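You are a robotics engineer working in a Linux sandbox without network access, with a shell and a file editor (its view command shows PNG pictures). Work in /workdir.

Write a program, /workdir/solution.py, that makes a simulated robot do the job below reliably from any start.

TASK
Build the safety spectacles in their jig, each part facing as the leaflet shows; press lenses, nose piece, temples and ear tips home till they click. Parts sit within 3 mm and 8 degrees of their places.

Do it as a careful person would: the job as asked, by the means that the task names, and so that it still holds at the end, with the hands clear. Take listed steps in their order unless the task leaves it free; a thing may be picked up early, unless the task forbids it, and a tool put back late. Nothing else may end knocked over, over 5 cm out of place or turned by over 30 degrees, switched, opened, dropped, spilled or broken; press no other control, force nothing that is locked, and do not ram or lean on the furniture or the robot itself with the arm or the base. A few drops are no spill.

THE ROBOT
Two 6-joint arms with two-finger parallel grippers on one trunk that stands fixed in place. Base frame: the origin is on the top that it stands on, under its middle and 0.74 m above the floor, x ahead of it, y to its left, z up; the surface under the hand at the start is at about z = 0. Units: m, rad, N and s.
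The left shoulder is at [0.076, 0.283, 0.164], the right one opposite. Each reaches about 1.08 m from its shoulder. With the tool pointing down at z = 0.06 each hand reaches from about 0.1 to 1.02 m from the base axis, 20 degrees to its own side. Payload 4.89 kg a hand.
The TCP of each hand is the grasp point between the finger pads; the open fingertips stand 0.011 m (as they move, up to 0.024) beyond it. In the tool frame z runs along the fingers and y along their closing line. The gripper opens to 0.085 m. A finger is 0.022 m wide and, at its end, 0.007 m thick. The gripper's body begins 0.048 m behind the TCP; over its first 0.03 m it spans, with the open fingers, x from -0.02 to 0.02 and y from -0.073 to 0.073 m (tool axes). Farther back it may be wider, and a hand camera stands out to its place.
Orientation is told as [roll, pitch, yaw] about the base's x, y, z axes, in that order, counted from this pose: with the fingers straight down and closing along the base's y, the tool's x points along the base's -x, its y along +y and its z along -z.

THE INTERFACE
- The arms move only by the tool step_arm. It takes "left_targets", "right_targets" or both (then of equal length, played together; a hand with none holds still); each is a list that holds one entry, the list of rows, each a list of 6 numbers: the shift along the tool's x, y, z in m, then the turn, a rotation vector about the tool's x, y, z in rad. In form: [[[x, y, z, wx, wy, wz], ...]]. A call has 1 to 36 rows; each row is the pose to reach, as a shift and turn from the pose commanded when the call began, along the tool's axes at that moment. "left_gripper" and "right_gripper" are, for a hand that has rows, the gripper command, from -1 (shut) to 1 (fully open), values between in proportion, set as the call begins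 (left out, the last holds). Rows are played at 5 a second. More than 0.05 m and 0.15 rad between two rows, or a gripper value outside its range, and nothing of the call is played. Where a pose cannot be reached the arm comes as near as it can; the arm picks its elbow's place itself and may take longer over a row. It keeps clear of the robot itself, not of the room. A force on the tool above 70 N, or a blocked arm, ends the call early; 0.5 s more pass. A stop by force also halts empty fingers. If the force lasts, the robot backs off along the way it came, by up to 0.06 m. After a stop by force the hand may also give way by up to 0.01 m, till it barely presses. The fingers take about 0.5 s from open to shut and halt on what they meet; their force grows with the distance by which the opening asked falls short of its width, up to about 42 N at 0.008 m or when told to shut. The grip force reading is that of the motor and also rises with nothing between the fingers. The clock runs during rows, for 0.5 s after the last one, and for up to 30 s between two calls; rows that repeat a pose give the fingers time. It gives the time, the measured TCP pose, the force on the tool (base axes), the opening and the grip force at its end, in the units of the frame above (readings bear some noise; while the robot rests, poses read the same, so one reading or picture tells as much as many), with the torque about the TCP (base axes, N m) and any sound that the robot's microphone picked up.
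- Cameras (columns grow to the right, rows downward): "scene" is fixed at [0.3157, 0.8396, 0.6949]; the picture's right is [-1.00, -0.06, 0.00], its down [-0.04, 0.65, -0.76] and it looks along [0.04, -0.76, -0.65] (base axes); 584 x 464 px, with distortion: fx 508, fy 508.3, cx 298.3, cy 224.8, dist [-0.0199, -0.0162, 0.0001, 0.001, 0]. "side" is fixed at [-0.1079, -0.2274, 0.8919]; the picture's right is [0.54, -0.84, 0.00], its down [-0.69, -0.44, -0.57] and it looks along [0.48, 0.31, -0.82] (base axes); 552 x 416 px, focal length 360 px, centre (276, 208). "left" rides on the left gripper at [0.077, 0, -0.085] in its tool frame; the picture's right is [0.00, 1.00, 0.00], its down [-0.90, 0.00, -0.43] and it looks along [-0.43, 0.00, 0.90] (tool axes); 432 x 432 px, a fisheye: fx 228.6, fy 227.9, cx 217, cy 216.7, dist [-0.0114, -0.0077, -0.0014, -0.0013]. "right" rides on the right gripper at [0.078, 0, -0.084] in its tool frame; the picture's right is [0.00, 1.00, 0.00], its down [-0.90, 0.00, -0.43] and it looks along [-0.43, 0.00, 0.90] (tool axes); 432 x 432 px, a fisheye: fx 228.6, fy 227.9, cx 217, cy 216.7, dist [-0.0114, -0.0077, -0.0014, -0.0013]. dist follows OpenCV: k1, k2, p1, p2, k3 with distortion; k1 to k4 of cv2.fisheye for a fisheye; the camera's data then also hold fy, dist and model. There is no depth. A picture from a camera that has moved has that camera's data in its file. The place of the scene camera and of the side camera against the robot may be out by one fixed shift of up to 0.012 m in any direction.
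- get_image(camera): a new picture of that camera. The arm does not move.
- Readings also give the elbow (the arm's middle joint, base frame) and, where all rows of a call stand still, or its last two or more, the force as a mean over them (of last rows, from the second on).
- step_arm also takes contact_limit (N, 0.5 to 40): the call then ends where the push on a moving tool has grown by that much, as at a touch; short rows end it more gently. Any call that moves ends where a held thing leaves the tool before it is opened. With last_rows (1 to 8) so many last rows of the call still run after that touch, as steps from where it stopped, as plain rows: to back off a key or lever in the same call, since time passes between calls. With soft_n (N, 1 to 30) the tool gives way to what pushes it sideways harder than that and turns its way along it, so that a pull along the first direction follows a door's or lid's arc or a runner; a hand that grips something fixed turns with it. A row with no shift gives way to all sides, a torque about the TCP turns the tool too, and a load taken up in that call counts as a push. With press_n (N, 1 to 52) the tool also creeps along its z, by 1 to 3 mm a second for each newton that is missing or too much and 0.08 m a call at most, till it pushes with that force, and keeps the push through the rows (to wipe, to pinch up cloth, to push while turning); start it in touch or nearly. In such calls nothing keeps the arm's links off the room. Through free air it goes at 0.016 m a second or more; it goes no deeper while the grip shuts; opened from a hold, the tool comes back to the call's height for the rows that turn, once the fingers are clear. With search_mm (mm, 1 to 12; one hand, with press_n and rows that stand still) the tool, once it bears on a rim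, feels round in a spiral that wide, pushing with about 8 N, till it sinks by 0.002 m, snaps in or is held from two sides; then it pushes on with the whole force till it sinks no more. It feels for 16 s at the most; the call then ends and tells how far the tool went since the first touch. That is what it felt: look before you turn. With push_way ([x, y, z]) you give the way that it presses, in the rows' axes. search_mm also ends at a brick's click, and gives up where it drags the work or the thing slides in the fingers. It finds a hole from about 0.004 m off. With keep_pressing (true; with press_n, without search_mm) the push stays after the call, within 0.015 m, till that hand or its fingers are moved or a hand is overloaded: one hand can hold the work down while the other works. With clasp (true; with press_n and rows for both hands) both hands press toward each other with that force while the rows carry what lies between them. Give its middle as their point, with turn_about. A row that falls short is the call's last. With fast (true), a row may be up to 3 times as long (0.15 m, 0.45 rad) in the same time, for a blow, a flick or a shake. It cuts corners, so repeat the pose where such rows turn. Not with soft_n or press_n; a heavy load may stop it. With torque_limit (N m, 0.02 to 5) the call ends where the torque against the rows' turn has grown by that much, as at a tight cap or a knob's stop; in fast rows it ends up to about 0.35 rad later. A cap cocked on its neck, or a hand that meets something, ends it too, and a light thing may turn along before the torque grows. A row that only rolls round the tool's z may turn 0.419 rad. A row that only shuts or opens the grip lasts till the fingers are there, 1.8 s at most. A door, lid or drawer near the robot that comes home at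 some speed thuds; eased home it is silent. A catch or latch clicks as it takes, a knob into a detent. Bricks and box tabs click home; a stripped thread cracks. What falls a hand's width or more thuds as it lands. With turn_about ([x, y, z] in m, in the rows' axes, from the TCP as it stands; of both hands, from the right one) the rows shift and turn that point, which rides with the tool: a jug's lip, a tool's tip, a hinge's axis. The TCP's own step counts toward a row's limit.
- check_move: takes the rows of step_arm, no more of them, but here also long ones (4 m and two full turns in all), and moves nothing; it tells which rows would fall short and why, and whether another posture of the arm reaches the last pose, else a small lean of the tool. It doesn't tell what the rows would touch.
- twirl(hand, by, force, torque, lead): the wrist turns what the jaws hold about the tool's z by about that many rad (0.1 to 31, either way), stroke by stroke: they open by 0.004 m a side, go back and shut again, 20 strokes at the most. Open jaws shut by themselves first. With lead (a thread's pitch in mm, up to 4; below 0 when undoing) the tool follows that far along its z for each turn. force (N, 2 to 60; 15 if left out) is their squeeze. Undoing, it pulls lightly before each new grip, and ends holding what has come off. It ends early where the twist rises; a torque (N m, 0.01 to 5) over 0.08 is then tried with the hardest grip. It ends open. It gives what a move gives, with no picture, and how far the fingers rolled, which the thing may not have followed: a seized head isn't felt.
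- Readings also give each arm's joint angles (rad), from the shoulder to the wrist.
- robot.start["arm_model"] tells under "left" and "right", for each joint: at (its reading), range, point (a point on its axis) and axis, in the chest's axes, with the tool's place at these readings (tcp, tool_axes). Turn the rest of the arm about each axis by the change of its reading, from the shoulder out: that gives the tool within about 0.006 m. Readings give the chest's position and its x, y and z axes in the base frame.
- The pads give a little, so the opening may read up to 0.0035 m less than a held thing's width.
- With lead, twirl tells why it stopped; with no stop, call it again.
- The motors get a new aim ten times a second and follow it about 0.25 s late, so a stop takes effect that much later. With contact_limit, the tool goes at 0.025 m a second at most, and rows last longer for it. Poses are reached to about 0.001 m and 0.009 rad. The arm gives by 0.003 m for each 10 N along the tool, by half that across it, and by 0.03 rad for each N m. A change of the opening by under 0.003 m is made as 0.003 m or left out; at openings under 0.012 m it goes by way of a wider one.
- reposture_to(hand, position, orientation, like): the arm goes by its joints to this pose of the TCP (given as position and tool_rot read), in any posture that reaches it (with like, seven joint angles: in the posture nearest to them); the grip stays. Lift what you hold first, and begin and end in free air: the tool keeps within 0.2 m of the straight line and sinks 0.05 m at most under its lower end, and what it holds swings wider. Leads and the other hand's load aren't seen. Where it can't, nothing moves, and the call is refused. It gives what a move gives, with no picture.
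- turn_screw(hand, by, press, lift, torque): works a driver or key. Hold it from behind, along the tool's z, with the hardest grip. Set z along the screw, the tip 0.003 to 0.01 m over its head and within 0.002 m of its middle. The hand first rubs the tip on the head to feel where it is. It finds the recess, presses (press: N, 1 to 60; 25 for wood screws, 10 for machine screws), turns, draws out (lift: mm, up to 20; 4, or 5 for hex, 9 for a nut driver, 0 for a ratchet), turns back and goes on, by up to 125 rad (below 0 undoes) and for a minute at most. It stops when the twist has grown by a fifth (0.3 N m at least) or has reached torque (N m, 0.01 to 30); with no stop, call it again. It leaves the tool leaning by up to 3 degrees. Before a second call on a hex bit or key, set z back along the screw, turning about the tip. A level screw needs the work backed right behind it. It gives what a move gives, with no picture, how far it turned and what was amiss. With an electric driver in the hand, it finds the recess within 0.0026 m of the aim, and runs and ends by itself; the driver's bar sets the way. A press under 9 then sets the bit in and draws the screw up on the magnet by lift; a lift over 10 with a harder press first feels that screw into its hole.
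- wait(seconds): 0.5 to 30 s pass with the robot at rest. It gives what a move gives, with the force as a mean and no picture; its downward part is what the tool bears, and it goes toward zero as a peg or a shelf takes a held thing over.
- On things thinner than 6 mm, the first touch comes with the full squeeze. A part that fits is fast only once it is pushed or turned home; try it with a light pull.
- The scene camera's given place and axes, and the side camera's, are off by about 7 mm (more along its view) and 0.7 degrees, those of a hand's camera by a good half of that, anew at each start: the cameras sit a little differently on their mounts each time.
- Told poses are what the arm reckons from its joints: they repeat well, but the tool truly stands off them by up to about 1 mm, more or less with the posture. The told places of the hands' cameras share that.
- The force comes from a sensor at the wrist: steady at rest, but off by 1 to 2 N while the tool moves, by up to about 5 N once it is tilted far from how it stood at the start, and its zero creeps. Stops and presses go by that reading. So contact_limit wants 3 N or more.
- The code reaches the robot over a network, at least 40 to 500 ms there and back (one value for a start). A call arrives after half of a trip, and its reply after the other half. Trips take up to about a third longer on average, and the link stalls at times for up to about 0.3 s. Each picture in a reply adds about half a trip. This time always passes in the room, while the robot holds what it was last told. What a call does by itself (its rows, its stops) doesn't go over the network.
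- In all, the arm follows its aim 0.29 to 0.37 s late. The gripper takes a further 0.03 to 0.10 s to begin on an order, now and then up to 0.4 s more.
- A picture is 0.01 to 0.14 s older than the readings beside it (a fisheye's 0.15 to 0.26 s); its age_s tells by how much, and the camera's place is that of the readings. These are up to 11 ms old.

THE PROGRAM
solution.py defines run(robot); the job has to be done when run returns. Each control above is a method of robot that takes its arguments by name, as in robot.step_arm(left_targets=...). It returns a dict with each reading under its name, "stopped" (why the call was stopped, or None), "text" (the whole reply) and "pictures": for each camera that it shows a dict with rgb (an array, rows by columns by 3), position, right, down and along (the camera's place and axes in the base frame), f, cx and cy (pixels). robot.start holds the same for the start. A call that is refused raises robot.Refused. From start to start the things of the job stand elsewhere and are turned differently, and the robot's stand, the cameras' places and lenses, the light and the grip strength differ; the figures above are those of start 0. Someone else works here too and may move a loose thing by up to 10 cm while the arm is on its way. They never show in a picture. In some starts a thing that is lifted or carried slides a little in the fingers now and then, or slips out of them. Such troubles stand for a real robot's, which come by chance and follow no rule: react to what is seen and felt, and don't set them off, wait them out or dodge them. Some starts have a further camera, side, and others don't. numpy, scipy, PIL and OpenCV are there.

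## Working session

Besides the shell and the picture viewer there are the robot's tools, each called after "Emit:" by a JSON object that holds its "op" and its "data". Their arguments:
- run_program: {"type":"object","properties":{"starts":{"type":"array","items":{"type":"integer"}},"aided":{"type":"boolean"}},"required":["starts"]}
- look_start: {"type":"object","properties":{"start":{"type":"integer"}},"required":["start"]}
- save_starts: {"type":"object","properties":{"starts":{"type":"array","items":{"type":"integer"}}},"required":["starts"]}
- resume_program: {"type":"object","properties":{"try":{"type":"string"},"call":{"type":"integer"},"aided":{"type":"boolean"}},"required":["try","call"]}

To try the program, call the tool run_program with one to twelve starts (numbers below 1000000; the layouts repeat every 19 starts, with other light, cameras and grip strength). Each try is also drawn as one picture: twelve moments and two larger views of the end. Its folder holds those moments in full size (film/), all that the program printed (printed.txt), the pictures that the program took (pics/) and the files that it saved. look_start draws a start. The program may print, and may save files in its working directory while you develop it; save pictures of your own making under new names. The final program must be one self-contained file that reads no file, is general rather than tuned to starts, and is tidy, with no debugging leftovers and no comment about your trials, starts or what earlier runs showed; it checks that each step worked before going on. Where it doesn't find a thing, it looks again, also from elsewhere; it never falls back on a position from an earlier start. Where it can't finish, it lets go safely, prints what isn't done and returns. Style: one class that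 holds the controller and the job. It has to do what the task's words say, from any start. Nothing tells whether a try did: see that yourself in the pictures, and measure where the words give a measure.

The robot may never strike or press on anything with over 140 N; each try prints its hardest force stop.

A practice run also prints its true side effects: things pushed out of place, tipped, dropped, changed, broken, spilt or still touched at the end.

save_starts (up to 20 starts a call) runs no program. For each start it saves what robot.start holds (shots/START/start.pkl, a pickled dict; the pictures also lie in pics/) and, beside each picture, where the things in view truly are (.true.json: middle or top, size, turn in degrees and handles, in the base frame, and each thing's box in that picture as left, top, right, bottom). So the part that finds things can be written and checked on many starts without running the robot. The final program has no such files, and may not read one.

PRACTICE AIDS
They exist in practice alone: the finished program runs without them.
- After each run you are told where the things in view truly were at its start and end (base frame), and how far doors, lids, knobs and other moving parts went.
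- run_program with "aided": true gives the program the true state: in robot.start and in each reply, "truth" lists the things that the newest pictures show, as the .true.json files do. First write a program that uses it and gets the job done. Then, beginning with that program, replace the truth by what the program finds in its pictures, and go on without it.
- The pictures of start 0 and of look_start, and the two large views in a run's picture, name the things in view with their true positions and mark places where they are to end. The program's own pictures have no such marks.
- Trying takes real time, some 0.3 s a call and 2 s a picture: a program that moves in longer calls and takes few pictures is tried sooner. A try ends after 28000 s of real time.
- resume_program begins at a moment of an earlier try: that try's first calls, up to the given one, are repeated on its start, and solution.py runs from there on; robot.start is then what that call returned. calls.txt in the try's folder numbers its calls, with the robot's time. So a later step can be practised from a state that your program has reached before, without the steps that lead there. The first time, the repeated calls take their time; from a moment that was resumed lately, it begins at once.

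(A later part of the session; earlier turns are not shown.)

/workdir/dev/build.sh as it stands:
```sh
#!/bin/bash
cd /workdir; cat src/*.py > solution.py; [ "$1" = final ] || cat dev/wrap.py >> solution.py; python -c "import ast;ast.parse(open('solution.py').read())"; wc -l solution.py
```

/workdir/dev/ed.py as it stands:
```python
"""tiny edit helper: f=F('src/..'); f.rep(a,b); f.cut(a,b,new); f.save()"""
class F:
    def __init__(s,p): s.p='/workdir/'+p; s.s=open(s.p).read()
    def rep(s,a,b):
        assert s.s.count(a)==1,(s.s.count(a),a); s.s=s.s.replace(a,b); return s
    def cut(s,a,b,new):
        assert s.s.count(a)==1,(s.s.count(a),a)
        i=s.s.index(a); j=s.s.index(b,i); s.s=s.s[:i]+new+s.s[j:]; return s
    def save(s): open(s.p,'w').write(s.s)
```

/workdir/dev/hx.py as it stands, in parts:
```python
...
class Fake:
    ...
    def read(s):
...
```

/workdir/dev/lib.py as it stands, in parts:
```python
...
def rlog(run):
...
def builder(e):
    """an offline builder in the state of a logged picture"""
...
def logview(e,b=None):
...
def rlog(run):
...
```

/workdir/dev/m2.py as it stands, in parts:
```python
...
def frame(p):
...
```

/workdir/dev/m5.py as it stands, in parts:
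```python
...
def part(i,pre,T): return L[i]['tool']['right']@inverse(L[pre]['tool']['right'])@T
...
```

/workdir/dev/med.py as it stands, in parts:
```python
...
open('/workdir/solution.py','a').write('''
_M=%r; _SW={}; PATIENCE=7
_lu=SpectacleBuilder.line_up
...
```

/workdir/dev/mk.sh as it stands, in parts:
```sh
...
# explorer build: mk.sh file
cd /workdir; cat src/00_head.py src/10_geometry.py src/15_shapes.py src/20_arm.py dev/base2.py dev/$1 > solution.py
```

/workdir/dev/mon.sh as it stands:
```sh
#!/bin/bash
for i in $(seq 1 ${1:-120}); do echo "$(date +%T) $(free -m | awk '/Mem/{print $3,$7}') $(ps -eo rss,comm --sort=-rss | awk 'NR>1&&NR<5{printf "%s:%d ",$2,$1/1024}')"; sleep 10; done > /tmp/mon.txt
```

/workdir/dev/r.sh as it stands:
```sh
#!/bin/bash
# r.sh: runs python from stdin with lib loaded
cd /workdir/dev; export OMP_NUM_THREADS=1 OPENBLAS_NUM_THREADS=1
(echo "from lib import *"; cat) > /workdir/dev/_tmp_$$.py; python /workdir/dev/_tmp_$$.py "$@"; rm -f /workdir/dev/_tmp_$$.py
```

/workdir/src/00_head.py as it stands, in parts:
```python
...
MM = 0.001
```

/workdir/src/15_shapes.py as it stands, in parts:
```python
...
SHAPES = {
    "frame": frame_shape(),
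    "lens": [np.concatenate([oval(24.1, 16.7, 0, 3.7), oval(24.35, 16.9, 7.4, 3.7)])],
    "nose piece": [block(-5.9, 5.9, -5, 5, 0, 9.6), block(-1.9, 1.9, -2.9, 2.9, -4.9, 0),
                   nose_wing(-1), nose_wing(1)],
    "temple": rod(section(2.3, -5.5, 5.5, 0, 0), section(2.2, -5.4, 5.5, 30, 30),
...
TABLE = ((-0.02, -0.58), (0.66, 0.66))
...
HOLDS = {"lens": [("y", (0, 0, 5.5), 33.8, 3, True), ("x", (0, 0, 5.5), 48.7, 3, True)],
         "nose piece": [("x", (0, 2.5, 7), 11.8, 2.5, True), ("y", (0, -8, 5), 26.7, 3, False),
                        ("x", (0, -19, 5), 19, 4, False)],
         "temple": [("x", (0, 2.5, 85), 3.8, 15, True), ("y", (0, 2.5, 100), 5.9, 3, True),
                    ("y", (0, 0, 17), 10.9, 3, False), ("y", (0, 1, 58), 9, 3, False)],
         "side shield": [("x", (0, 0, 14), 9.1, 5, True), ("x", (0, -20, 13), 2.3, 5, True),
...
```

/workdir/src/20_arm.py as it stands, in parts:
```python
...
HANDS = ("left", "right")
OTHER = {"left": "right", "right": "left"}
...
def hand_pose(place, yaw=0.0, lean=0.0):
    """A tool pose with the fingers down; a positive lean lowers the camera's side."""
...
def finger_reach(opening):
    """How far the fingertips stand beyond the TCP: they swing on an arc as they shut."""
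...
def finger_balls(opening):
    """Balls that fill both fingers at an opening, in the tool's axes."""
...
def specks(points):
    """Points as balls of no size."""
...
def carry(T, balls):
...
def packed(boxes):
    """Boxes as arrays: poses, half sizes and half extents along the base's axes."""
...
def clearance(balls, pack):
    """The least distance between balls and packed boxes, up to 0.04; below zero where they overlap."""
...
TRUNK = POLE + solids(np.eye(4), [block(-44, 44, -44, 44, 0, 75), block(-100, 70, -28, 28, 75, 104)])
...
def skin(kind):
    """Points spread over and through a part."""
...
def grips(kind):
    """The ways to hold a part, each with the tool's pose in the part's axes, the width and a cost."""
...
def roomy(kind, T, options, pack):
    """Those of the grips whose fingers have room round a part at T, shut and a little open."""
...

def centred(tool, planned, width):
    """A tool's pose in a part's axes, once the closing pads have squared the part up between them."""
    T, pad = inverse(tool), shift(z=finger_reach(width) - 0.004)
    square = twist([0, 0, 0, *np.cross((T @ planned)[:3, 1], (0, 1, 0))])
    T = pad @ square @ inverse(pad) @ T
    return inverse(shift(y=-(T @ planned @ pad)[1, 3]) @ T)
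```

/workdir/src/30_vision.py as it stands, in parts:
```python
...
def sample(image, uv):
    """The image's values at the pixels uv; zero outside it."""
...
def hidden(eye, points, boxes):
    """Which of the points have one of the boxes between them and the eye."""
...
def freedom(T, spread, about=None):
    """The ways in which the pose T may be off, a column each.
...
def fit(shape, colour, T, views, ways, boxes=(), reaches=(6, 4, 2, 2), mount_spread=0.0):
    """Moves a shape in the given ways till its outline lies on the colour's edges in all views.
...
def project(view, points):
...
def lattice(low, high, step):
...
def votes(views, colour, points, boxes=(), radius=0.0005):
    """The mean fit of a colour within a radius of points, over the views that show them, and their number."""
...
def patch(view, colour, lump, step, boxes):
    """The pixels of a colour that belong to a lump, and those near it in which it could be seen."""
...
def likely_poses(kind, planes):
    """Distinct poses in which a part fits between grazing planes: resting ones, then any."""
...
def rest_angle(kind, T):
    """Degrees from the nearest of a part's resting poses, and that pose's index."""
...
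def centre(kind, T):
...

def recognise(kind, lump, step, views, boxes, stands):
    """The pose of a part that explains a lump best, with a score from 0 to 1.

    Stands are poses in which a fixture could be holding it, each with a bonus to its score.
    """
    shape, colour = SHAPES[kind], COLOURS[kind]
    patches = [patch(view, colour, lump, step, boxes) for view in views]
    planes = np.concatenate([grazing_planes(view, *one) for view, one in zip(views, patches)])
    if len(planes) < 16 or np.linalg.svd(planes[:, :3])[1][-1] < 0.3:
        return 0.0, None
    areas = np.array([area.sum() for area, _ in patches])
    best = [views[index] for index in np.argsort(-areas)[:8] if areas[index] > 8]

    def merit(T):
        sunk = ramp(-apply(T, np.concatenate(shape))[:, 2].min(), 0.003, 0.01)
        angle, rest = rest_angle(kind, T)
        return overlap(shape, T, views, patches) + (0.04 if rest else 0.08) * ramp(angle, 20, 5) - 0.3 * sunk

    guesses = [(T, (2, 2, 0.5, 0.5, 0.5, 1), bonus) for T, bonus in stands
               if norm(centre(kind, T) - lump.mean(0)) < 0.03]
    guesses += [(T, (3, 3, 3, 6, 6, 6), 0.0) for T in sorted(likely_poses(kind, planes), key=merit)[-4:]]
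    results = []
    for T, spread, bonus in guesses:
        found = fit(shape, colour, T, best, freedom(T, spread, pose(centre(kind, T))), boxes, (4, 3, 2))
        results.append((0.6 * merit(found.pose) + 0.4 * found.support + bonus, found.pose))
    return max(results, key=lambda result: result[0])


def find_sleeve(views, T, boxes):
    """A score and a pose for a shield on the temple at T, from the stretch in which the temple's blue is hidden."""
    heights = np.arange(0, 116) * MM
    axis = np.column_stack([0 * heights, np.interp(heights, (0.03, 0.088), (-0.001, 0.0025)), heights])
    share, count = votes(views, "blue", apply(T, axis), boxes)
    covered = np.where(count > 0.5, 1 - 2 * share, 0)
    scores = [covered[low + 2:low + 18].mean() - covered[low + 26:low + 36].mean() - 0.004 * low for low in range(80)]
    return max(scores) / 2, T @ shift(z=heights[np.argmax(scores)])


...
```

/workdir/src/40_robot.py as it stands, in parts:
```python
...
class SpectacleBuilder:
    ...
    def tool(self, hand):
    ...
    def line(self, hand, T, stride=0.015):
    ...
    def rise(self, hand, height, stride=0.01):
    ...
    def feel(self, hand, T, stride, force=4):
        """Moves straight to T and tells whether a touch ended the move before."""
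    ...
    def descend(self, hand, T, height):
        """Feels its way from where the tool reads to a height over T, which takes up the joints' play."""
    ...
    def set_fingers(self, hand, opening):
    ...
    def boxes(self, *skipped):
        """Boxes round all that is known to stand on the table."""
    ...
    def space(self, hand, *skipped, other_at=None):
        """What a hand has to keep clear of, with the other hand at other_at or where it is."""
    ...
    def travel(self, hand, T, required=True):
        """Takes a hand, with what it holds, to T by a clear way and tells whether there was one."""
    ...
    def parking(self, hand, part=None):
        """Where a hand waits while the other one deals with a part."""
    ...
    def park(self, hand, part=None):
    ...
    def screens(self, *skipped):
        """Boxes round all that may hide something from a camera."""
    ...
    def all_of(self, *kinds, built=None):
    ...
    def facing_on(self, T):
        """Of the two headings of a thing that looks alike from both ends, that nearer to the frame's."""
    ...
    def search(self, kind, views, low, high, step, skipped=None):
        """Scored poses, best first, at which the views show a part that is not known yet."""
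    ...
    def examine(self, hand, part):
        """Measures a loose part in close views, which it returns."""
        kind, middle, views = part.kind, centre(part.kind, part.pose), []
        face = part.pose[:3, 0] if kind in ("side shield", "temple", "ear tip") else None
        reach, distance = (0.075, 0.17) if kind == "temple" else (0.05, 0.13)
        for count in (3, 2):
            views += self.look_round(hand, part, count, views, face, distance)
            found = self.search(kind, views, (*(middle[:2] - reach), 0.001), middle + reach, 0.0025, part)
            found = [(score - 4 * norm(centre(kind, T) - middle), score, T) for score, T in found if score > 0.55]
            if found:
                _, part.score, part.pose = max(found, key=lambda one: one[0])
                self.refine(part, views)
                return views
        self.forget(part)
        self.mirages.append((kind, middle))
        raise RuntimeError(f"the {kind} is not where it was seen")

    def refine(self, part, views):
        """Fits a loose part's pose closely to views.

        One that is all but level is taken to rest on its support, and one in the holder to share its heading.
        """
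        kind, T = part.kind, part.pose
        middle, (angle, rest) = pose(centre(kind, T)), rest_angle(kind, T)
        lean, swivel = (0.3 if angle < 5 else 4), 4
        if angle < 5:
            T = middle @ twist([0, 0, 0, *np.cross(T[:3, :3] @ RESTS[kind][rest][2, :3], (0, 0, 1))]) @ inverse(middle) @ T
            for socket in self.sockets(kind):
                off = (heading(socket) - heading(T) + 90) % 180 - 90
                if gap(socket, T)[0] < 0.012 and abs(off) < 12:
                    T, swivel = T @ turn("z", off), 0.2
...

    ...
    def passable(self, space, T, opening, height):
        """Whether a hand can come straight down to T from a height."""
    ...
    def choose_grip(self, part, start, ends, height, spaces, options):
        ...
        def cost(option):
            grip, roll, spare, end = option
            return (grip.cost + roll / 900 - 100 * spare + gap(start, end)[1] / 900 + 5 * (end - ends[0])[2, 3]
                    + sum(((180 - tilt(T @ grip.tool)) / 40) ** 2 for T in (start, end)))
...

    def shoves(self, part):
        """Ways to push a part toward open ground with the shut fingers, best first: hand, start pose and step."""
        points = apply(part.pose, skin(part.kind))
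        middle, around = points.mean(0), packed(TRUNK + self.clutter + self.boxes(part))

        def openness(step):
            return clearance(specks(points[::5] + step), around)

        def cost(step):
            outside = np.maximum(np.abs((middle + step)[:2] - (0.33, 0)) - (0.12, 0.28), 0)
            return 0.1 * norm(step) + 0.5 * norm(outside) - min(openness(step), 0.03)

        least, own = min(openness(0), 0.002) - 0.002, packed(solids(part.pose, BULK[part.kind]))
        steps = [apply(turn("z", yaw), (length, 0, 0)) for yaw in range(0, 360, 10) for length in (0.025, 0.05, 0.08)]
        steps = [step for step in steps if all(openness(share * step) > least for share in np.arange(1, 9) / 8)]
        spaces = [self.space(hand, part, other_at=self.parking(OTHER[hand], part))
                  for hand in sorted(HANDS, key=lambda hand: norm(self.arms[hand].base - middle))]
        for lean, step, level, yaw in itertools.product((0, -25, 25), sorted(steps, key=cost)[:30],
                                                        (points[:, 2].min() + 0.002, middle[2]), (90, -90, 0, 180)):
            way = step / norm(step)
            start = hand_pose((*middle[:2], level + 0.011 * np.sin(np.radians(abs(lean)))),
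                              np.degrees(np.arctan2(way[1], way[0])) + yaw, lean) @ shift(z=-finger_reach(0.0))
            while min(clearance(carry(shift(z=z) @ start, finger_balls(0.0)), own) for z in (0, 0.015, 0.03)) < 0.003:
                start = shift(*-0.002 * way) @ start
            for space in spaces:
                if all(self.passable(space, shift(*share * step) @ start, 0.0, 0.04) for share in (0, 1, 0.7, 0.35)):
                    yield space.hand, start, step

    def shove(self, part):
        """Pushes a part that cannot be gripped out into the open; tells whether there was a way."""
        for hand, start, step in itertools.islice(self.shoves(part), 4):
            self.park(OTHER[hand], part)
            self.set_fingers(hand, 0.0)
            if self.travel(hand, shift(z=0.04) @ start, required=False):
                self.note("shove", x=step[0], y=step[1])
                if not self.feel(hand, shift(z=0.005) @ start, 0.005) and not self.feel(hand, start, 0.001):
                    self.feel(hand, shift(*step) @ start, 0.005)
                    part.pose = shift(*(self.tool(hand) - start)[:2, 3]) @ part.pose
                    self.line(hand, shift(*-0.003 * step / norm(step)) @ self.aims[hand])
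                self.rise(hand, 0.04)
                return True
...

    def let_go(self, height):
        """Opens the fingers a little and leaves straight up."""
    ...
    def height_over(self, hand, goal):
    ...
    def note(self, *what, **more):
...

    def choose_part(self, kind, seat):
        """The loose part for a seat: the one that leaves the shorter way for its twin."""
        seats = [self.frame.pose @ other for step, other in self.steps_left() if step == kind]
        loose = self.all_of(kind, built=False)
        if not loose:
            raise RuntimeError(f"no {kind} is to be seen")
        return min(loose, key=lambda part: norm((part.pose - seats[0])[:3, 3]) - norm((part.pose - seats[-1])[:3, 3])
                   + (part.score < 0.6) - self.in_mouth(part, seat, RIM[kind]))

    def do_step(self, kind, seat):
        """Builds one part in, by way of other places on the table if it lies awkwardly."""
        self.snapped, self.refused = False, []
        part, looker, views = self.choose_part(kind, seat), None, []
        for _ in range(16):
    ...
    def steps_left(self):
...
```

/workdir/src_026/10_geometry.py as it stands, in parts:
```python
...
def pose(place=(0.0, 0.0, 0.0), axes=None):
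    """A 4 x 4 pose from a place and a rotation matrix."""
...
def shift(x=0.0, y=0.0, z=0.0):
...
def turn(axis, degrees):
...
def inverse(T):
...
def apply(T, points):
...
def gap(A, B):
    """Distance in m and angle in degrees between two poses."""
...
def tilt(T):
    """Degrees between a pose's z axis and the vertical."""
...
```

Emit:
{"op": "resume_program", "data": {"try": "028_start7", "call": 433, "aided": true}}

```text
start 7: the program ran to its end; ended at 905 s after 32 calls; force stops 0; side effects: none; picture: runs/030_start7/film.png
truly, at the start (base frame, m): side shield middle [0.414, -0.177, 0.017], turned 6.0 degrees; side shield middle [0.401, 0.03, 0.017], turned 31.0 degrees; nose piece middle [0.175, 0.252, 0.011], turned 147.0 degrees; safety lens middle [0.299, 0.359, 0.025], turned -109.0 degrees; safety frame temple middle [0.274, -0.082, 0.066], turned -104.0 degrees; ear tip middle [0.239, -0.197, 0.034], turned -104.0 degrees; safety lens middle [0.27, 0.274, 0.025], turned -109.0 degrees; safety frame temple middle [0.344, -0.099, 0.066], turned -104.0 degrees; ear tip middle [0.308, -0.214, 0.034], turned -104.0 degrees; leaflet middle [0.555, 0.092, 0.133], turned -89.0 degrees; steel test ball middle [0.404, 0.345, 0.012], turned -78.0 degrees; odds tin middle [0.404, 0.345, 0.009], turned -78.0 degrees; sealed screw box middle [0.67, 0.624, 0.105], turned -86.0 degrees; temple holder middle [0.291, -0.148, 0.015], turned -104.0 degrees; sealed poly bag box middle [0.68, -0.42, 0.035], turned -93.0 degrees; safety frame front middle [0.3, 0.1, 0.03], turned -90.0 degrees
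truly, at the end (base frame, m): side shield middle [0.414, -0.177, 0.017], turned 6.0 degrees; side shield middle [0.401, 0.03, 0.017], turned 31.0 degrees; nose piece middle [0.301, 0.1, 0.035], turned -90.0 degrees; safety lens middle [0.3, 0.067, 0.031], turned -91.0 degrees; safety frame temple middle [0.243, 0.082, 0.002], turned 88.0 degrees; ear tip middle [0.239, -0.197, 0.034], turned -104.0 degrees; safety lens middle [0.3, 0.133, 0.031], turned -90.0 degrees; safety frame temple middle [0.344, -0.099, 0.066], turned -104.0 degrees; ear tip middle [0.308, -0.214, 0.034], turned -104.0 degrees; safety frame front middle [0.3, 0.1, 0.03], turned -90.0 degrees; lens rest middle [0.257, 0.326, 0.011], turned -109.0 degrees; temple holder middle [0.291, -0.148, 0.015], turned -104.0 degrees; steel test ball middle [0.404, 0.345, 0.012], turned -78.0 degrees; odds tin middle [0.404, 0.345, 0.009], turned -78.0 degrees; leaflet middle [0.555, 0.092, 0.133], turned -89.0 degrees; sealed poly bag box middle [0.68, -0.42, 0.035], turned -93.0 degrees
touch True -0.7 0.4
pressed [-0.8  1.5  4.2] -0.7
4 [0.6 1.4 4.8] [-7.8  0.3 -0.7]
[([247.0, 83.0, 2.0], 88.0, 90)] [([247.0, 83.0, 2.0], 88.0, 90)]
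touch True -0.6 0.5
pressed [-2.2  2.8 10.8] -0.7
9 [4.4 1.9 8.1] [-6.2 -0.3 -0.7]
[([247.0, 83.0, 2.0], 88.0, 90)] [([244.0, 83.0, 2.0], 88.0, 90)]
touch True -0.2 0.6
pressed [-1.2  2.6  7.1] -0.4
6 [-0.1  1.   1.3] [-7.8 -0.9 -2.6]
[([244.0, 83.0, 2.0], 88.0, 90)] [([243.0, 82.0, 2.0], 88.0, 90)]
END built 3 calls 465 sim 904 real 44 cpu 0
```

```bash
cd /workdir/dev; cat ex.py; cat exa.py | head -30; ./r.sh <<'E'
L=rlog('028_start7')
P=[e for e in L if 'pic' in e and 'examine' in e['where'] and e['n']>430]
for k in range(0,len(P),3):
    G=P[k:k+3]; b=builder(G[-1]); V=[logview(e,b) for e in G]; part=min(b.all_of('temple'),key=lambda t:t.pose[2,3]); m=centre('temple',part.pose)
    f=b.search('temple',V,(*(m[:2]-.075),.001),m+.075,.0025,part)
    print([e['n'] for e in G],[(round(s,2),np.round(centre('temple',T)*1000,1).tolist(),round(rest_angle('temple',T)[0]),round(tilt(T))) for s,T in f])
    for s,T in f[:1]:
        for r in (1,2):
            z=T[:3,2]*[1,1,0]; z/=norm(z); x=np.array([0,0,1.])*(1 if r==1 else -1); R=pose(axes=np.array([x,np.cross(z,x),z]).T); R[:3,3]=centre('temple',T)*[1,1,0]-centre('temple',R)+[0,0,.0022]
            o=fit(SHAPES['temple'],'striped',R,V,freedom(R,(3,3,.5,.5,.5,6),pose(centre('temple',R))),b.screens(part),(4,3,2)); print('   flat',r,round(o.support,2),np.round(centre('temple',o.pose)*1000,1))
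        o=fit(SHAPES['temple'],'striped',T,V,freedom(T,(1,1,.5,.5,.5,1),pose(centre('temple',T))),b.screens(part),(2,)); print('   own',round(o.support,2))
E
```

```text
"""ex.py RUN:a:b ...: redo an examine offline, with its lumps"""
from lib import *
import os,lib
kind=os.environ.get('K','side shield'); ims=[]
for a in sys.argv[1:]:
    run,n0,n1=a.split(':'); L=rlog(run); E=[x for x in L if 'pic' in x and int(n0)<=x['n']<=int(n1) and 'examine' in x['where']]
    b=builder(E[0]); views=[logview(e,b) for e in E]; v=views[0]
    part=min(b.all_of(kind,built=False),key=lambda t:norm(pixels(v,apply(inverse(v.camera),centre(kind,t.pose)))-v.centre))
    mid=centre(kind,part.pose); tr=min([t for e in E for t in e['read']['truth'] if NM.get(t['name'],t['name'])==kind],key=lambda t:norm(t['centre']-mid))
    print(a,[e['n'] for e in E],'believed',np.round(mid*1000),'true',tr['centre'],tr['yaw'],tr['tilt'])
    rec=recognise
    def spy(kind,lump,step,views,boxes,stands):
        s,T=rec(kind,lump,step,views,boxes,stands)
        print('   lump',len(lump),np.round(lump.min(0)*1000),np.round(lump.max(0)*1000),'score %.2f'%s,T is not None and (np.round((centre(kind,T)-tr['centre'])*1000,1),P3(T)[1:])); return s,T
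    lib.recognise=spy
    for vs in ([views[:3],views[:5]] if len(views)>3 else [views]):
        t0=time.time(); f=b.search(kind,vs,(*(mid[:2]-.05),.001),mid+.05,.0025,part); print('  ->',[round(s,2) for s,_ in f],'%.1fs'%(time.time()-t0))
    lib.recognise=rec
    if f:
        T=f[0][1]
        ims+=[cv2.resize(draw(v,SHAPES[kind],inverse(v.camera)@T,4,20),(260,260)) for v in views[:5]]
if ims: mont(ims,'../v/a.png',5)
"""exa.py kind [RUN...]: redo all logged examines offline"""
from lib import *
import glob,os
from multiprocessing import Pool
kind=sys.argv[1]
def one(run):
    L=rlog(run); groups=[]; last=None; out=[]
    for e in L:
        if 'pic' in e:
            if 'examine' in e['where'] and e['read'].get('truth'):
                b=builder(e); v=logview(e)
                ps=[t for t in b.things if t.kind in HOLDS and t.seat is None]
                if not ps: continue
                def off(t):
                    q=apply(inverse(v.camera),centre(t.kind,t.pose)); return np.arccos(q[2]/norm(q))
                t=min(ps,key=off); key=(t.kind,t.pose.tobytes(),e['kw']['camera'])
                if key!=last: groups.append((t.kind,t.pose,[]))
                groups[-1][2].append(e); last=key
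            else: last=None
    for k,T0,E in groups:
        if k!=kind or len(E)<2: continue
        b=builder(E[0]); views=[logview(e,b) for e in E]; part=[t for t in b.things if np.array_equal(t.pose,T0) and t.kind==k][0]
        trs=[t for e in E for t in e['read']['truth'] if NM.get(t['name'],t['name'])==kind]; mid=centre(kind,T0)
        if not trs: continue
        tr=min(trs,key=lambda t:norm(t['centre']-mid))
        if norm(tr['centre']-mid)>.05: continue
        feed=[views[:3],views[3:5]]; used=[]
        def lr(*a,**k): used.append(1); return feed.pop(0) if feed else []
        b.look_round=lr; t0=time.time()
        try:
[439, 443, 446] [(np.float64(0.71), [247.3, 86.5, 2.0], 3, 90)]
   flat 1 0.65 [247.2  86.6   2. ]
   flat 2 0.62 [249.7  86.4   2.1]
   own 0.65
[484, 488, 491] [(np.float64(0.71), [247.7, 86.5, 3.6], 5, 88)]
   flat 1 0.64 [247.2  86.6   2. ]
   flat 2 0.64 [249.7  86.5   2.1]
   own 0.59
[529, 533, 536] [(np.float64(0.71), [247.3, 86.6, 2.2], 2, 91)]
   flat 1 0.65 [247.3  86.6   2.2]
   flat 2 0.64 [249.7  86.5   2.3]
   own 0.66
[575, 579, 582] [(np.float64(0.65), [247.7, 86.5, 3.9], 26, 91)]
   flat 1 0.57 [247.8  86.6   4.1]
   flat 2 0.5 [250.2  85.8   3.5]
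   own 0.61
```

```bash
cd /workdir/runs; grep -H -A3 " shove " 02[4-8]_*/notes.txt | grep -v "head pan" | cut -c1-150 | head -30; cat ../dev/hx.py | head -70
```

```text
026_start4/notes.txt:  401 shove x 50.0 y 0.0 
026_start4/notes.txt:  427 shove x 50.0 y 0.0 
026_start4/notes.txt-   MOVED 430 side shield by 15 to [156, 228, 18]
026_start4/notes.txt-   MOVED 431 side shield by 16 to [166, 227, 5]
026_start4/notes.txt- 469 plan side shield right lean 0/0 w 37.6 open 45 cost 1.4 score 0.90 VIA TABLE err [0.2, -2.2, -0.8] y91 t0 
--
026_start5/notes.txt:  374 shove x 27.4 y 75.2 
026_start5/notes.txt:  396 shove x 27.4 y 75.2 
026_start5/notes.txt-   MOVED 399 side shield by 72 to [297, 141, 5]
026_start5/notes.txt- 431 plan side shield right lean 30/59 w 37.0 open 51 cost 5.0 score 0.94 VIA TABLE err [1.4, 0.8, -0.2] y95 t0 
026_start5/notes.txt-  435 there sup 0.95 n 87 moved [-0.4, 0.3, 0.2, -1.9, 1.4, -1.7] err [0.9, 1.0, 0.0] y138 t0 
--
026_start5/notes.txt:  488 shove x 19.2 y 16.1 
026_start5/notes.txt:  509 shove x 19.2 y 16.1 
026_start5/notes.txt:  530 shove x 19.2 y 16.1 
026_start5/notes.txt:  551 shove x 19.2 y 16.1 
026_start5/notes.txt:  572 shove x 19.2 y 16.1 
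026_start5/notes.txt:  593 shove x 19.2 y 16.1 
026_start5/notes.txt:  614 shove x 19.2 y 16.1 
026_start5/notes.txt-   MOVED 617 side shield by 9 to [288, 139, 13]
026_start5/notes.txt-   MOVED 618 side shield by 9 to [291, 142, 5]
026_start5/notes.txt-  646 trouble #### no grip takes the side shield to its seat 
--
026_start5/notes.txt:  770 shove x 19.2 y -16.1 
026_start5/notes.txt-   MOVED 773 side shield by 19 to [297, 127, 5]
026_start5/notes.txt- 804 plan side shield right lean 30/59 w 37.0 open 51 cost 5.0 score 0.93 VIA TABLE err [1.0, 1.3, -0.2] y104 t0 
026_start5/notes.txt-  808 there sup 0.99 n 86 moved [-0.1, -0.0, 0.0, -3.2, -8.5, 5.7] err [0.9, 1.3, -0.1] y-88 t0 
--
026_start6/notes.txt:  371 shove x -12.5 y 21.7 
026_start6/notes.txt:  390 shove x -12.5 y 21.7 
"""kinematic harness: hx.py layouts... (rN = random variant)"""
from lib import *
from truth import truth
import os
VERB=os.environ.get('V')
class Fake:
    Refused=KeyError
    def __init__(s):
        s.T={'left':hand_pose((.6,.35,.35)),'right':hand_pose((.55,-.14,.35))}; s.w={h:.085 for h in HANDS}; s.rows=0; s.calls=0
        s.start=dict(s.read(),arm_model=ARM); s.start['chest position']=[0,0,.164]
    def read(s):
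        r=dict(stopped=None,text='')
        for h in HANDS: r[h+'_position']=s.T[h][:3,3]; r[h+'_tool_rot']=Rotation.from_matrix((s.T[h]@DOWN)[:3,:3]).as_euler('xyz'); r[h+'_width']=s.w[h]; r[h+'_contact_force']=[0,0,0]
        return r
    def step_arm(s,**k):
        h='left' if 'left_targets' in k else 'right'; rows=k[h+'_targets'][0]; s.T[h]=s.T[h]@twist(np.array(rows[-1])); s.rows+=len(rows); s.calls+=1
        s.w[h]=(k[h+'_gripper']+1)/2*WIDEST
        if s.w[h]<1e-6: s.w[h]=s.b.curw
        return s.read()
    def check_move(s,**k): s.calls+=1; return dict(text='')
def layout(i):
    T=truth(i); g=lambda n:[t for t in T if t['name']==n]; out=[]
    f=g('safety frame front'); c=f[0]['centre'] if f else np.add(g('sealed poly bag box')[0]['centre'],[-.38,.52,0])
    F=shift(c[0],c[1],.026)@turn('z',-90); out+=[('frame',F),('jig',F@shift(z=-.026))]
    l=g('leaflet')[0]; out.append(('leaflet',pose([*l['centre'][:2],0])@turn('z',l['yaw'])@shift(y=-.095)@turn('x',-27)))
    for n,k,loc in (('safety lens','lens rest',(0,.031)),('safety frame temple','holder',(-.06,.002))):
        ts=g(n); m=np.mean([t['centre'] for t in ts],0); out.append((k,pose([*m[:2],0])@turn('z',ts[0]['yaw'])@shift(-loc[0],-loc[1])))
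    for n in ('safety lens','safety frame temple','ear tip','nose piece','side shield'):
        for t in g(n):
            k=NM.get(n,n); P=truepose(t)
            if k=='side shield' and t['tilt']>45: P=turn('z',t['yaw'])@turn('y',90); P[:3,3]=np.array([*t['centre'][:2],.0046])-centre(k,P)
            if k=='nose piece': P=truepose(dict(t,tilt=15,centre=[*t['centre'][:2],.0062]))
            out.append((k,P))
    return out
def randomise(out,seed,kinds=('side shield','nose piece'),lying=0.15):
    rg=np.random.default_rng(seed); keep=[o for o in out if o[0] not in kinds]
    for k,_ in [o for o in out if o[0] in kinds]:
        while True:
            rest=RESTS[k][rg.integers(1,len(RESTS[k]))] if (rg.random()<lying and (k!='nose piece' or lying>.5)) or k in('temple','ear tip') else RESTS[k][0]
            P=turn('z',rg.uniform(-180,180))@rest; p=np.array([rg.uniform(.1,.46),rg.uniform(-.35,.3),0]); P[:3,3]=(p-centre(k,P))*[1,1,0]; P=shift(z=-apply(P,skin(k))[:,2].min())@P
            pk=packed(TRUNK+[b for kk,T in keep for b in solids(T,BULK[kk])])
            if clearance(np.pad(apply(P,skin(k)),((0,0),(0,1))),pk)>.004 and min(norm((p-a.base)[:2]) for a in ARMS.values())>.14: keep.append((k,P)); break
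    return keep
class B(SpectacleBuilder):
    curw=0.01
    def note(s,tag,a=None,part=None,**m):
        if tag=='plan': s.curw=a.width; s.out.append('%s%s%s%d/%d%s'%(part.kind[:4],':',a.hand[0],180-tilt(part.pose@a.tool),180-tilt(a.end@a.tool),'' if a.building else '(VIA)')+('^' if getattr(a,'short',0) else ''))
        if tag=='shove' and VERB: print('   shove',m)
        if tag=='trouble': s.out.append('####'+str(a)); s.bad+=1
        if VERB and tag in('plan','trouble'): print('   ',s.out[-1],part and P3(part.pose),'%.1f'%(time.time()-s.t0))
        if s.bad>1: raise StopIteration
    def look(s,hand): s.pics+=1; return SimpleNamespace(camera=s.aims[hand]@pose(CAMERA),hand=hand)
    def get_bearings(s):
        s.overview()
        for k,T in s.lay: s.add(k,T)
        s.frame,s.jig=s.things[:2]; s.clutter=[]; s.clutter=s.backdrop() if hasattr(s,'backdrop') else []
        for h in HANDS[::-1]: s.park(OTHER[h]); s.look_round(h,s.frame,4,distance=.125)
    def take_stock(s,v): pass
    def search(s,kind,views,low,high,step,skipped=None):
        if len(views)<2: s.out.append('views%d'%len(views))
        return [(1.,skipped.pose)] if len(views)>1 else []
    def refine(s,*a): pass
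    def shove(s,part):
        r=SpectacleBuilder.shove(s,part); s.out.append("SHOVE%d"%r); return r
    def fit_frame(s,v): return s.frame.pose
    def fit_held(s,*a,**k): return SimpleNamespace(pose=s.held.part.pose,support=1.,count=100)
    def press(s,*a,**k): s.snapped=True; return True
    def feel(s,hand,T,stride,force=4): s.play(hand,straight(s.aims[hand],T,stride)); return False
    def peck(s,goal,rim,spots):
        h=CATCH[s.held.part.kind] if s.held.part.kind!='side shield' else .1
```

```bash
cd /workdir/dev; cp -r ../src ../src_028; python - <<'E'
from ed import F
f=F('src/40_robot.py')
f.cut('    def shoves(self, part):','    def let_go(self, height):','''    def shoves(self, part):
        """Ways to push a part with the shut fingers to where it can be gripped, best first: hand, start and step."""
        kind, points = part.kind, apply(part.pose, skin(part.kind))
        middle, around = points.mean(0), packed(TRUNK + self.clutter + self.boxes(part))

        def openness(step):
            return clearance(specks(points[::5] + step), around)

        def cost(option):
            step, lean = option
            outside = np.maximum(np.abs((middle + step)[:2] - (0.33, 0)) - (0.12, 0.28), 0)
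            return (0.1 * norm(step) + 0.5 * norm(outside) - min(openness(step), 0.03) + abs(lean) / 2000
                    + 0.005 * self.random.random())

        least = min(openness(0), 0.002) - 0.002
        steps = [apply(turn("z", yaw), (length, 0, 0)) for yaw in range(0, 360, 10) for length in (0.03, 0.055, 0.085)]
        steps = [step for step in steps if all(openness(share * step) > least for share in np.arange(1, 9) / 8)]
        spaces = [self.space(hand, part, other_at=self.parking(OTHER[hand], part))
                  for hand in sorted(HANDS, key=lambda hand: norm(self.arms[hand].base - middle))]
        for step, lean in sorted(itertools.product(steps, (0, -25, 25)), key=cost):
            options = ((space.hand, start, step) for start in pushers(points, step, lean) for space in spaces if all(
                self.passable(space, shift(*share * step) @ start, 0.0, 0.04) for share in (0, 1, 0.7, 0.35)))
            option = next(options, None)
            if option and roomy(kind, shift(*0.9 * step[:2], 0.0012) @ part.pose, grips(kind), spaces[0].pack):
                yield option

    def shove(self, part):
        """Pushes a part that cannot be gripped out into the open; tells whether there was a way."""
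        for hand, start, step in itertools.islice(self.shoves(part), 4):
            self.park(OTHER[hand], part)
            self.set_fingers(hand, 0.0)
            if self.travel(hand, shift(z=0.04) @ start, required=False):
                if not self.descend(hand, start, 0.005):
                    if self.feel(hand, shift(z=-0.003) @ start, 0.001):
                        self.rise(hand, 0.0012)
                    self.note("floor", height=self.height_over(hand, start))
                    self.feel(hand, shift(*step) @ self.aims[hand], 0.005, 6)
                    self.note("shove", x=step[0], y=step[1], went=norm((self.tool(hand) - start)[:2, 3]))
                    part.pose = shift(*(self.tool(hand) - start)[:2, 3]) @ part.pose
                    self.line(hand, shift(*-0.003 * step / norm(step)) @ self.aims[hand])
                self.rise(hand, 0.04)
                return True
        return False

''')
f.cut('    def choose_part(self, kind, seat):','    def do_step(self, kind, seat):','''    def choose_part(self, kind, seat):
        """The loose part for a seat: one that lies in the way, or else the one that is less handy for the next seat."""
        seats = [self.frame.pose @ other for step, other in self.steps_left() if step == kind]
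        points, loose = skin(kind)[::9], self.all_of(kind, built=False)
        if not loose:
            raise RuntimeError(f"no {kind} is to be seen")
        return min(loose, key=lambda part: norm((part.pose - seats[0])[:3, 3]) - norm((part.pose - seats[-1])[:3, 3])
                   + 30 * cdist(apply(part.pose, points), apply(seats[0], points)).min(initial=0.04)
                   + (part.score < 0.6))

''')
f.rep('self.choose_part(kind, seat)','self.choose_part(kind)').rep('def choose_part(self, kind, seat)','def choose_part(self, kind)')
f.rep('''"""The loose part for a seat: one that lies in the way, or else the one that is less handy for the next seat."""''','''"""The loose part to take next: one that lies in the way, or the one that leaves its twin the shorter way."""''')
f.save()
f=F('src/20_arm.py')
f.rep('''def centred(tool''','''def pushers(points, step, lean):
    """Tool poses from which the shut fingers push a part's points along a step, by their foot or their middle."""
    way, middle = step / norm(step), points.mean(0)
    across = np.cross(way, (0, 0, 1))
    for level, aside, yaw in itertools.product((max(points[:, 2].min(), 0) + 0.0015, middle[2]),
                                               (0, 0.005, -0.005), (90, -90, 0, 180)):
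        tip = (*(middle + aside * across)[:2], level + 0.011 * np.sin(np.radians(abs(lean))))
        T = hand_pose(tip, np.degrees(np.arctan2(way[1], way[0])) + yaw, lean) @ shift(z=-finger_reach(0.0))
        balls = carry(T, finger_balls(0.0))
        balls = balls[balls[:, 2] - balls[:, 3] < points[:, 2].max() + 0.004]
        rear = (points[np.abs((points - tip) @ across) < 0.016] @ way).min()
        yield shift(*way * (rear - 0.003 - (balls[:, :3] @ way + balls[:, 3]).max(initial=way @ tip))) @ T


def centred(tool''').save()
f=F('src/30_vision.py')
f.rep('''def recognise(kind''','''def through_lump(lump, views, boxes):
    """Poses of a temple that runs through a lump, which may be no more than a stretch of it."""
    axis = np.linalg.svd(lump - lump.mean(0), full_matrices=False)[2][0]
    points = lump.mean(0) + np.arange(-115, 116)[:, None] * MM * axis
    share, count = votes(views, "faint", points, boxes, 0.0015)
    first = np.convolve((2 * share - 1) * np.minimum(count, 1), np.ones(116), "valid").argmax()
    across = np.cross(axis, (0.0, 1e-3, 1.0))
    across /= norm(across)
    return [pose(points[first + end], np.column_stack([across, np.cross(way, across), way])) @ turn("z", roll)
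            @ shift(y=-0.0015) for end, way in ((0, axis), (115, -axis)) for roll in (90, -90, 0, 180)]


def recognise(kind''')
f.rep('''    patches = [patch(view, colour, lump, step, boxes) for view in views]
''','''    rods = through_lump(lump, views, boxes) if kind == "temple" and norm(np.ptp(lump, axis=0)) > 0.025 else []
    lump = np.concatenate([lump] + [apply(T, np.arange(116)[:, None] * MM * (0, 0, 1)) for T in rods[:1]])
    patches = [patch(view, colour, lump, step, boxes) for view in views]
''')
f.rep('sorted(likely_poses(kind, planes), key=merit)[-4:]','sorted(likely_poses(kind, planes) + rods, key=merit)[-4:]')
f.save()
E
./r.sh <<'E'
for run,rs in (('028_start2',((217,249),(292,324),(324,356),(356,388))),('028_start7',((401,433),(447,478),(540,568)))):
  L=rlog(run)
  for a,c in rs:
    P=[e for e in L[a:c] if 'pic' in e and 'overview' in e['where']]; b=builder(P[-1]); V=[logview(e,b) for e in P]
    b.things=[t for t in b.things if t.kind!='temple' or t.seat is not None]; t0=time.time()
    f=b.search('temple',V,(*TABLE[0],.002),TABLE[1],.004)
    print(run,a,len(V),[(round(float(s),2),np.round(centre('temple',T)*1000).tolist(),round(rest_angle('temple',T)[0]),round(tilt(T))) for s,T in f],'%.1f'%(time.time()-t0))
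L=rlog('028_start7'); e=[e for e in L[:536] if 'pic' in e][-1]; b=builder(e); part=min(b.all_of('temple'),key=lambda t:t.pose[2,3]); print(P3(part.pose))
t0=time.time()
for h,T,st in itertools.islice(b.shoves(part),4): print(h,np.round(T[:3,3]*1000),round(180-tilt(T)),np.round(st*1000),'%.1f'%(time.time()-t0))
E
```

```text
028_start2 217 8 [(0.79, [243.0, -134.0, 69.0], 0, 0), (0.56, [224.0, 72.0, 38.0], 82, 89), (0.34, [721.0, -281.0, 18.0], 5, 90)] 5.7
028_start2 292 8 [(0.55, [225.0, 75.0, 36.0], 0, 90)] 2.6
028_start2 324 8 [(0.61, [224.0, 73.0, 37.0], 3, 90)] 4.4
028_start2 356 8 [(0.6, [224.0, 73.0, 37.0], 2, 90)] 3.1
028_start7 401 8 [(0.69, [250.0, 85.0, 2.0], 5, 92), (0.69, [344.0, -98.0, 69.0], 0, 0)] 3.8
028_start7 447 8 [(0.71, [344.0, -100.0, 69.0], 0, 0), (0.69, [249.0, 86.0, 2.0], 4, 93)] 3.1
028_start7 540 8 [(0.7, [250.0, 86.0, 3.0], 5, 92), (0.69, [344.0, -99.0, 69.0], 0, 0)] 4.5
([246.4, 29.2, 1.4], np.float64(-116.3), np.float64(88.1))
left [244. 161.  26.] 0 [ -0. -55.   0.] 21.1
left [246.  11.  29.] 25 [-10.  54.   0.] 22.6
left [244.  12.  26.] 0 [ 0. 85.  0.] 25.6
left [246.  11.  29.] 25 [-10.  54.   0.] 27.1
```

```bash
cd /workdir/dev; ./r.sh <<'E'
ims=[]
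for run in ('028_start0','028_start5','028_start9','028_start11','028_start13'):
  L=rlog(run); acc={1:[],-1:[]}
  for e in L:
    if 'pic' in e and 'count_in' in e['where']:
        b=builder(e); v=logview(e); t=[t for t in b.things if t.kind=='temple' and t.seat is not None]
        t=min(t,key=lambda t:norm(project(v,centre('temple',t.pose)[None])[0]-v.centre))
        T=fit(SHAPES['temple'],'striped',t.pose,[v],freedom(t.pose,(1,1,.3,.5,.5,.5)),b.screens(t),(4,2,2)).pose
        c=apply(inverse(T),v.camera[:3,3]); sd=int(np.sign(c[0]))
        if abs(c[0])/norm(c)<.35: continue
        g=lattice((sd*.0022,-.012,-.004),(sd*.0022,.012,.12),.00025)[0]
        acc[sd].append(sample(v.rgb,project(v,apply(T,g))))
  for sd in acc:
    if acc[sd]: ims.append(np.clip(np.mean(acc[sd],0)[:,:,::-1],0,255).astype(np.uint8))
im=np.vstack(ims[:6]); im=cv2.resize(im,None,fx=1.6,fy=1.6); 
for k in range(6): cv2.line(im,(0,int((k*97+48)*1.6)),(20,int((k*97+48)*1.6)),(0,0,255),1)
cv2.imwrite('../v/a.png',im); print(im.shape)
m=np.mean([i.astype(float)[:,:,2]/i[:,:,2][40:56,200:260].mean() for i in ims],0)
print('y profile',np.round(m[24:73:2,70:130].mean(1),1)); print('z profile',np.round(m[52:58,16:216:8].mean(0),1))
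E
```

```text
(931, 795, 3)
y profile [2.  1.8 1.5 1.4 1.3 1.3 1.3 1.3 1.3 1.3 1.3 1.4 1.9 2.8 4.  5.  5.7 5.8
 5.5 4.6 3.6 3.2 3.5 4.8 6.1]
z profile [2.3 1.4 1.5 2.8 4.5 4.9 5.  5.1 5.1 5.1 5.1 5.1 5.1 5.1 5.  5.  5.  5.
 5.  5.  4.  1.4 1.  1.  0.9]
```

View /workdir/v/a.png

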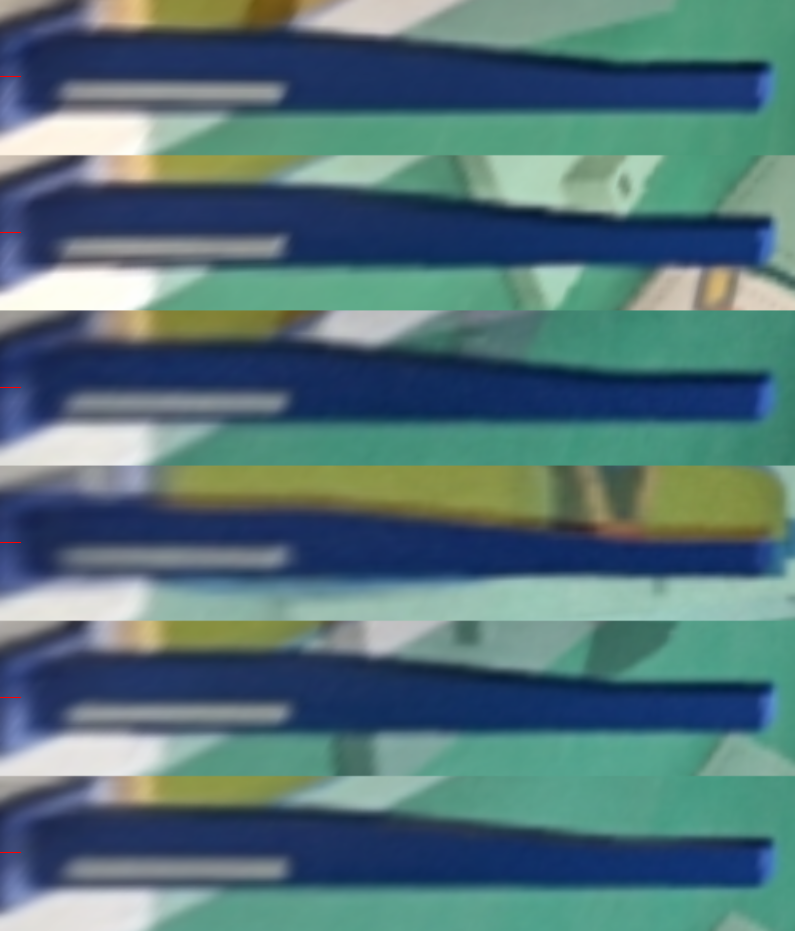

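```bash
cd /workdir/dev; python - <<'E'
from ed import F
f=F('src/30_vision.py')
f.rep('''def find_sleeve(''','''def stripe(views, T, boxes):
    """How much brighter a temple at T is where its stripe belongs than on the other half of that face."""
    total, count = 0.0, 3.0
    for view in views:
        facing = (view.camera - T)[:3, 3] @ T[:3, 0] / norm((view.camera - T)[:3, 3])
        points = apply(T, MM * np.array([(2.2 * np.sign(facing), y, z) for y in (2.5, -2.5) for z in range(10, 37, 2)]))
        uv = project(view, points)
        seen = (sample(view.open, uv) * ~hidden(view.camera[:3, 3], points, boxes)).reshape(2, -1).min(0) * facing ** 2
        total += seen @ np.subtract(*sample(view.maps["light"], uv).reshape(2, -1))
        count += seen.sum()
    return total / count


def by_stripe(views, T, boxes):
    """Of the four poses in which a temple looks much as at T, that which its stripe bears out."""
    middle = shift(0, 0.0012, 0.0575) @ turn("x", -1.3)
    alike = [T @ middle @ turn(axis, 180) @ inverse(middle) for axis in "xyz"]
    alike = [fit(SHAPES["temple"], "striped", other, views, freedom(other, (1, 1, 1, 1, 1, 1), other @ middle), boxes,
                 (3, 2)).pose for other in alike]
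    return max([T] + alike, key=lambda other: stripe(views, other, boxes) + 0.15 * (other is T))


def find_sleeve(''').save()
f=F('src/40_robot.py')
f.rep('''                _, part.score, part.pose = max(found, key=lambda one: one[0])
''','''                _, part.score, T = max(found, key=lambda one: one[0])
                part.pose = by_stripe(views, T, self.screens(part)) if kind == "temple" else T
''').save()
E
./r.sh <<'E'
import glob
from multiprocessing import Pool
def one(run):
    try: L=rlog(run)
    except Exception: return []
    out=[]; G=[]; groups=[]
    for e in L:
        if 'pic' in e:
            if 'examine' in e['where']: G.append(e)
            else:
                if 'last_look' in e['where'] and G: groups.append((G[-3:],e))
                G=[]
    for G,e in groups:
        b=builder(e); tool=b.tool(e['kw']['camera']); part=min(b.all_of(*HOLDS,built=False),key=lambda t:norm(centre(t.kind,t.pose)-tool[:3,3]+[0,0,.08]))
        if part.kind!='temple': continue
        V=[logview(x,b) for x in G]; bx=b.screens(part); T=by_stripe(V,part.pose,bx)
        out.append('%s:%d t%d %.2f%s'%(run[1:3]+'/'+run[9:],e['n'],tilt(part.pose),stripe(V,part.pose,bx),'' if T is part.pose else ' FLIP %d %.2f'%(gap(T,part.pose)[1],stripe(V,T,bx))))
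    return out
with Pool(2) as p: print(' | '.join(x for o in p.map(one,[g.split('/')[-1] for g in sorted(glob.glob('/workdir/runs/02[678]_*'))]) for x in o))
E
```

```text
27/10:233 t0 0.58 | 27/10:290 t0 0.70 | 27/13:209 t0 0.64 | 27/13:259 t0 0.55 | 27/14:239 t0 0.50 | 27/14:324 t0 0.54 | 27/15:209 t0 0.51 | 27/15:251 t0 0.53 | 27/16:237 t0 0.75 | 27/16:299 t0 0.68 | 27/17:224 t0 0.74 | 27/17:266 t0 0.69 | 27/18:216 t0 0.43 | 27/18:259 t0 0.45 | 27/22:382 t0 0.61 | 27/22:437 t0 0.57 | 27/4:333 t0 0.56 | 27/4:391 t0 0.61 | 27/5:244 t0 0.58 | 27/5:300 t0 0.64 | 27/7:303 t0 0.59 | 27/7:362 t0 0.57 | 28/0:266 t0 0.65 | 28/0:308 t0 0.74 | 28/1:316 t0 0.61 | 28/1:358 t0 0.66 | 28/11:355 t0 0.69 | 28/11:397 t0 0.66 | 28/12:237 t0 0.69 | 28/12:279 t0 0.63 | 28/13:230 t0 0.62 | 28/13:293 t0 0.57 | 28/13:339 t72 0.86 | 28/2:207 t0 0.71 | 28/2:267 t0 0.74 | 28/3:242 t0 0.61 | 28/3:370 t0 0.59 | 28/5:221 t0 0.59 | 28/5:265 t0 0.62 | 28/6:220 t0 0.58 | 28/6:261 t0 0.61 | 28/7:392 t0 0.62 | 28/7:591 t88 0.37 | 28/8:607 t0 0.55 | 28/8:645 t0 0.58 | 28/9:220 t0 0.68 | 28/9:265 t0 0.67
```

```bash
cd /workdir/dev; python - <<'E'
from ed import F
f=F('src/40_robot.py')
f.rep("gap(start, end)[1] / 900","gap(start, end)[1] / 120")
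f.rep("""        kind, T = part.kind, part.pose
        middle, (angle, rest)""","""        kind, T = part.kind, self.facing_on(part.pose) if part.kind == "lens" else part.pose
        middle, (angle, rest)""").save()
E
./r.sh <<'E'
import glob
for g in sorted(glob.glob('/workdir/runs/02[4-8]_*')):
    try: N=open(g+'/notes.txt').read().split('\n')
    except: continue
    S=[(i,l) for i,l in enumerate(N) if 'slipped' in l and not any('DROP' in x for x in N[max(0,i-4):i])]
    if not S: continue
    try: L=rlog(g.split('/')[-1])
    except: L=None
    for i,l in S:
        n=int(l.split()[0]); pl=[x for x in N[:i] if ' plan ' in x][-1].split(); gr=[x for x in N[:i] if ' grip ' in x][-1].split()
        o='%s n%d %s +%d %s'%(g[-10:],n,' '.join(pl[2:9]),n-int(gr[0]),'VIA' if 'VIA' in pl else '')
        if L:
            e=L[n-1]; h='left' if 'left_targets' in e['kw'] else 'right'
            if e['call']=='step_arm': o+=' rows %d at %s %s'%(len(e['kw'][h+'_targets'][0]),np.round(np.array(e['read'][h+'_position'])*1000).astype(int).tolist(),(e['read']['stopped'] or '')[:14])
        print(o)
E
```

```text
26_start12 n509 ear tip left lean 0/0 w 9.0 +4  rows 20 at [288, 124, 296] stopped in row
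028_start6 n312 side shield left lean 14/15 w 2.3 +4  rows 19 at [349, 55, 207] stopped in row
028_start6 n373 side shield right lean 31/59 w 15.4 +5 VIA rows 18 at [421, 30, 76] stopped in row
028_start6 n464 side shield left lean 0/0 w 24.0 +4 VIA rows 12 at [438, 99, 56] stopped in row
028_start7 n257 nose piece right lean 12/29 w 11.8 +3  rows 20 at [189, 217, 95] stopped in row
028_start8 n334 lens right lean 0/0 w 33.7 open +3 VIA rows 15 at [180, 220, 56] stopped in row
028_start8 n399 lens right lean 0/0 w 33.7 open +3 VIA rows 20 at [180, 222, 61] stopped in row
```

```bash
cd /workdir/dev; python med.py "{2:'dt dt ds',4:'dt dt de',7:'dt dt dl',10:'dt dt ds',14:'dt dt de de',15:'dt dt dl dl',16:'dt dt dn',17:'dt dt ds',18:'dt dt de',19:'dt dt dn dl',1:'dt dt ds ds',11:'dt dt de'}"; sed -i 's/PATIENCE=7/PATIENCE=9/' ../solution.py; (nohup ./mon.sh >/dev/null 2>&1 &)
```

```text
2021 solution.py
```

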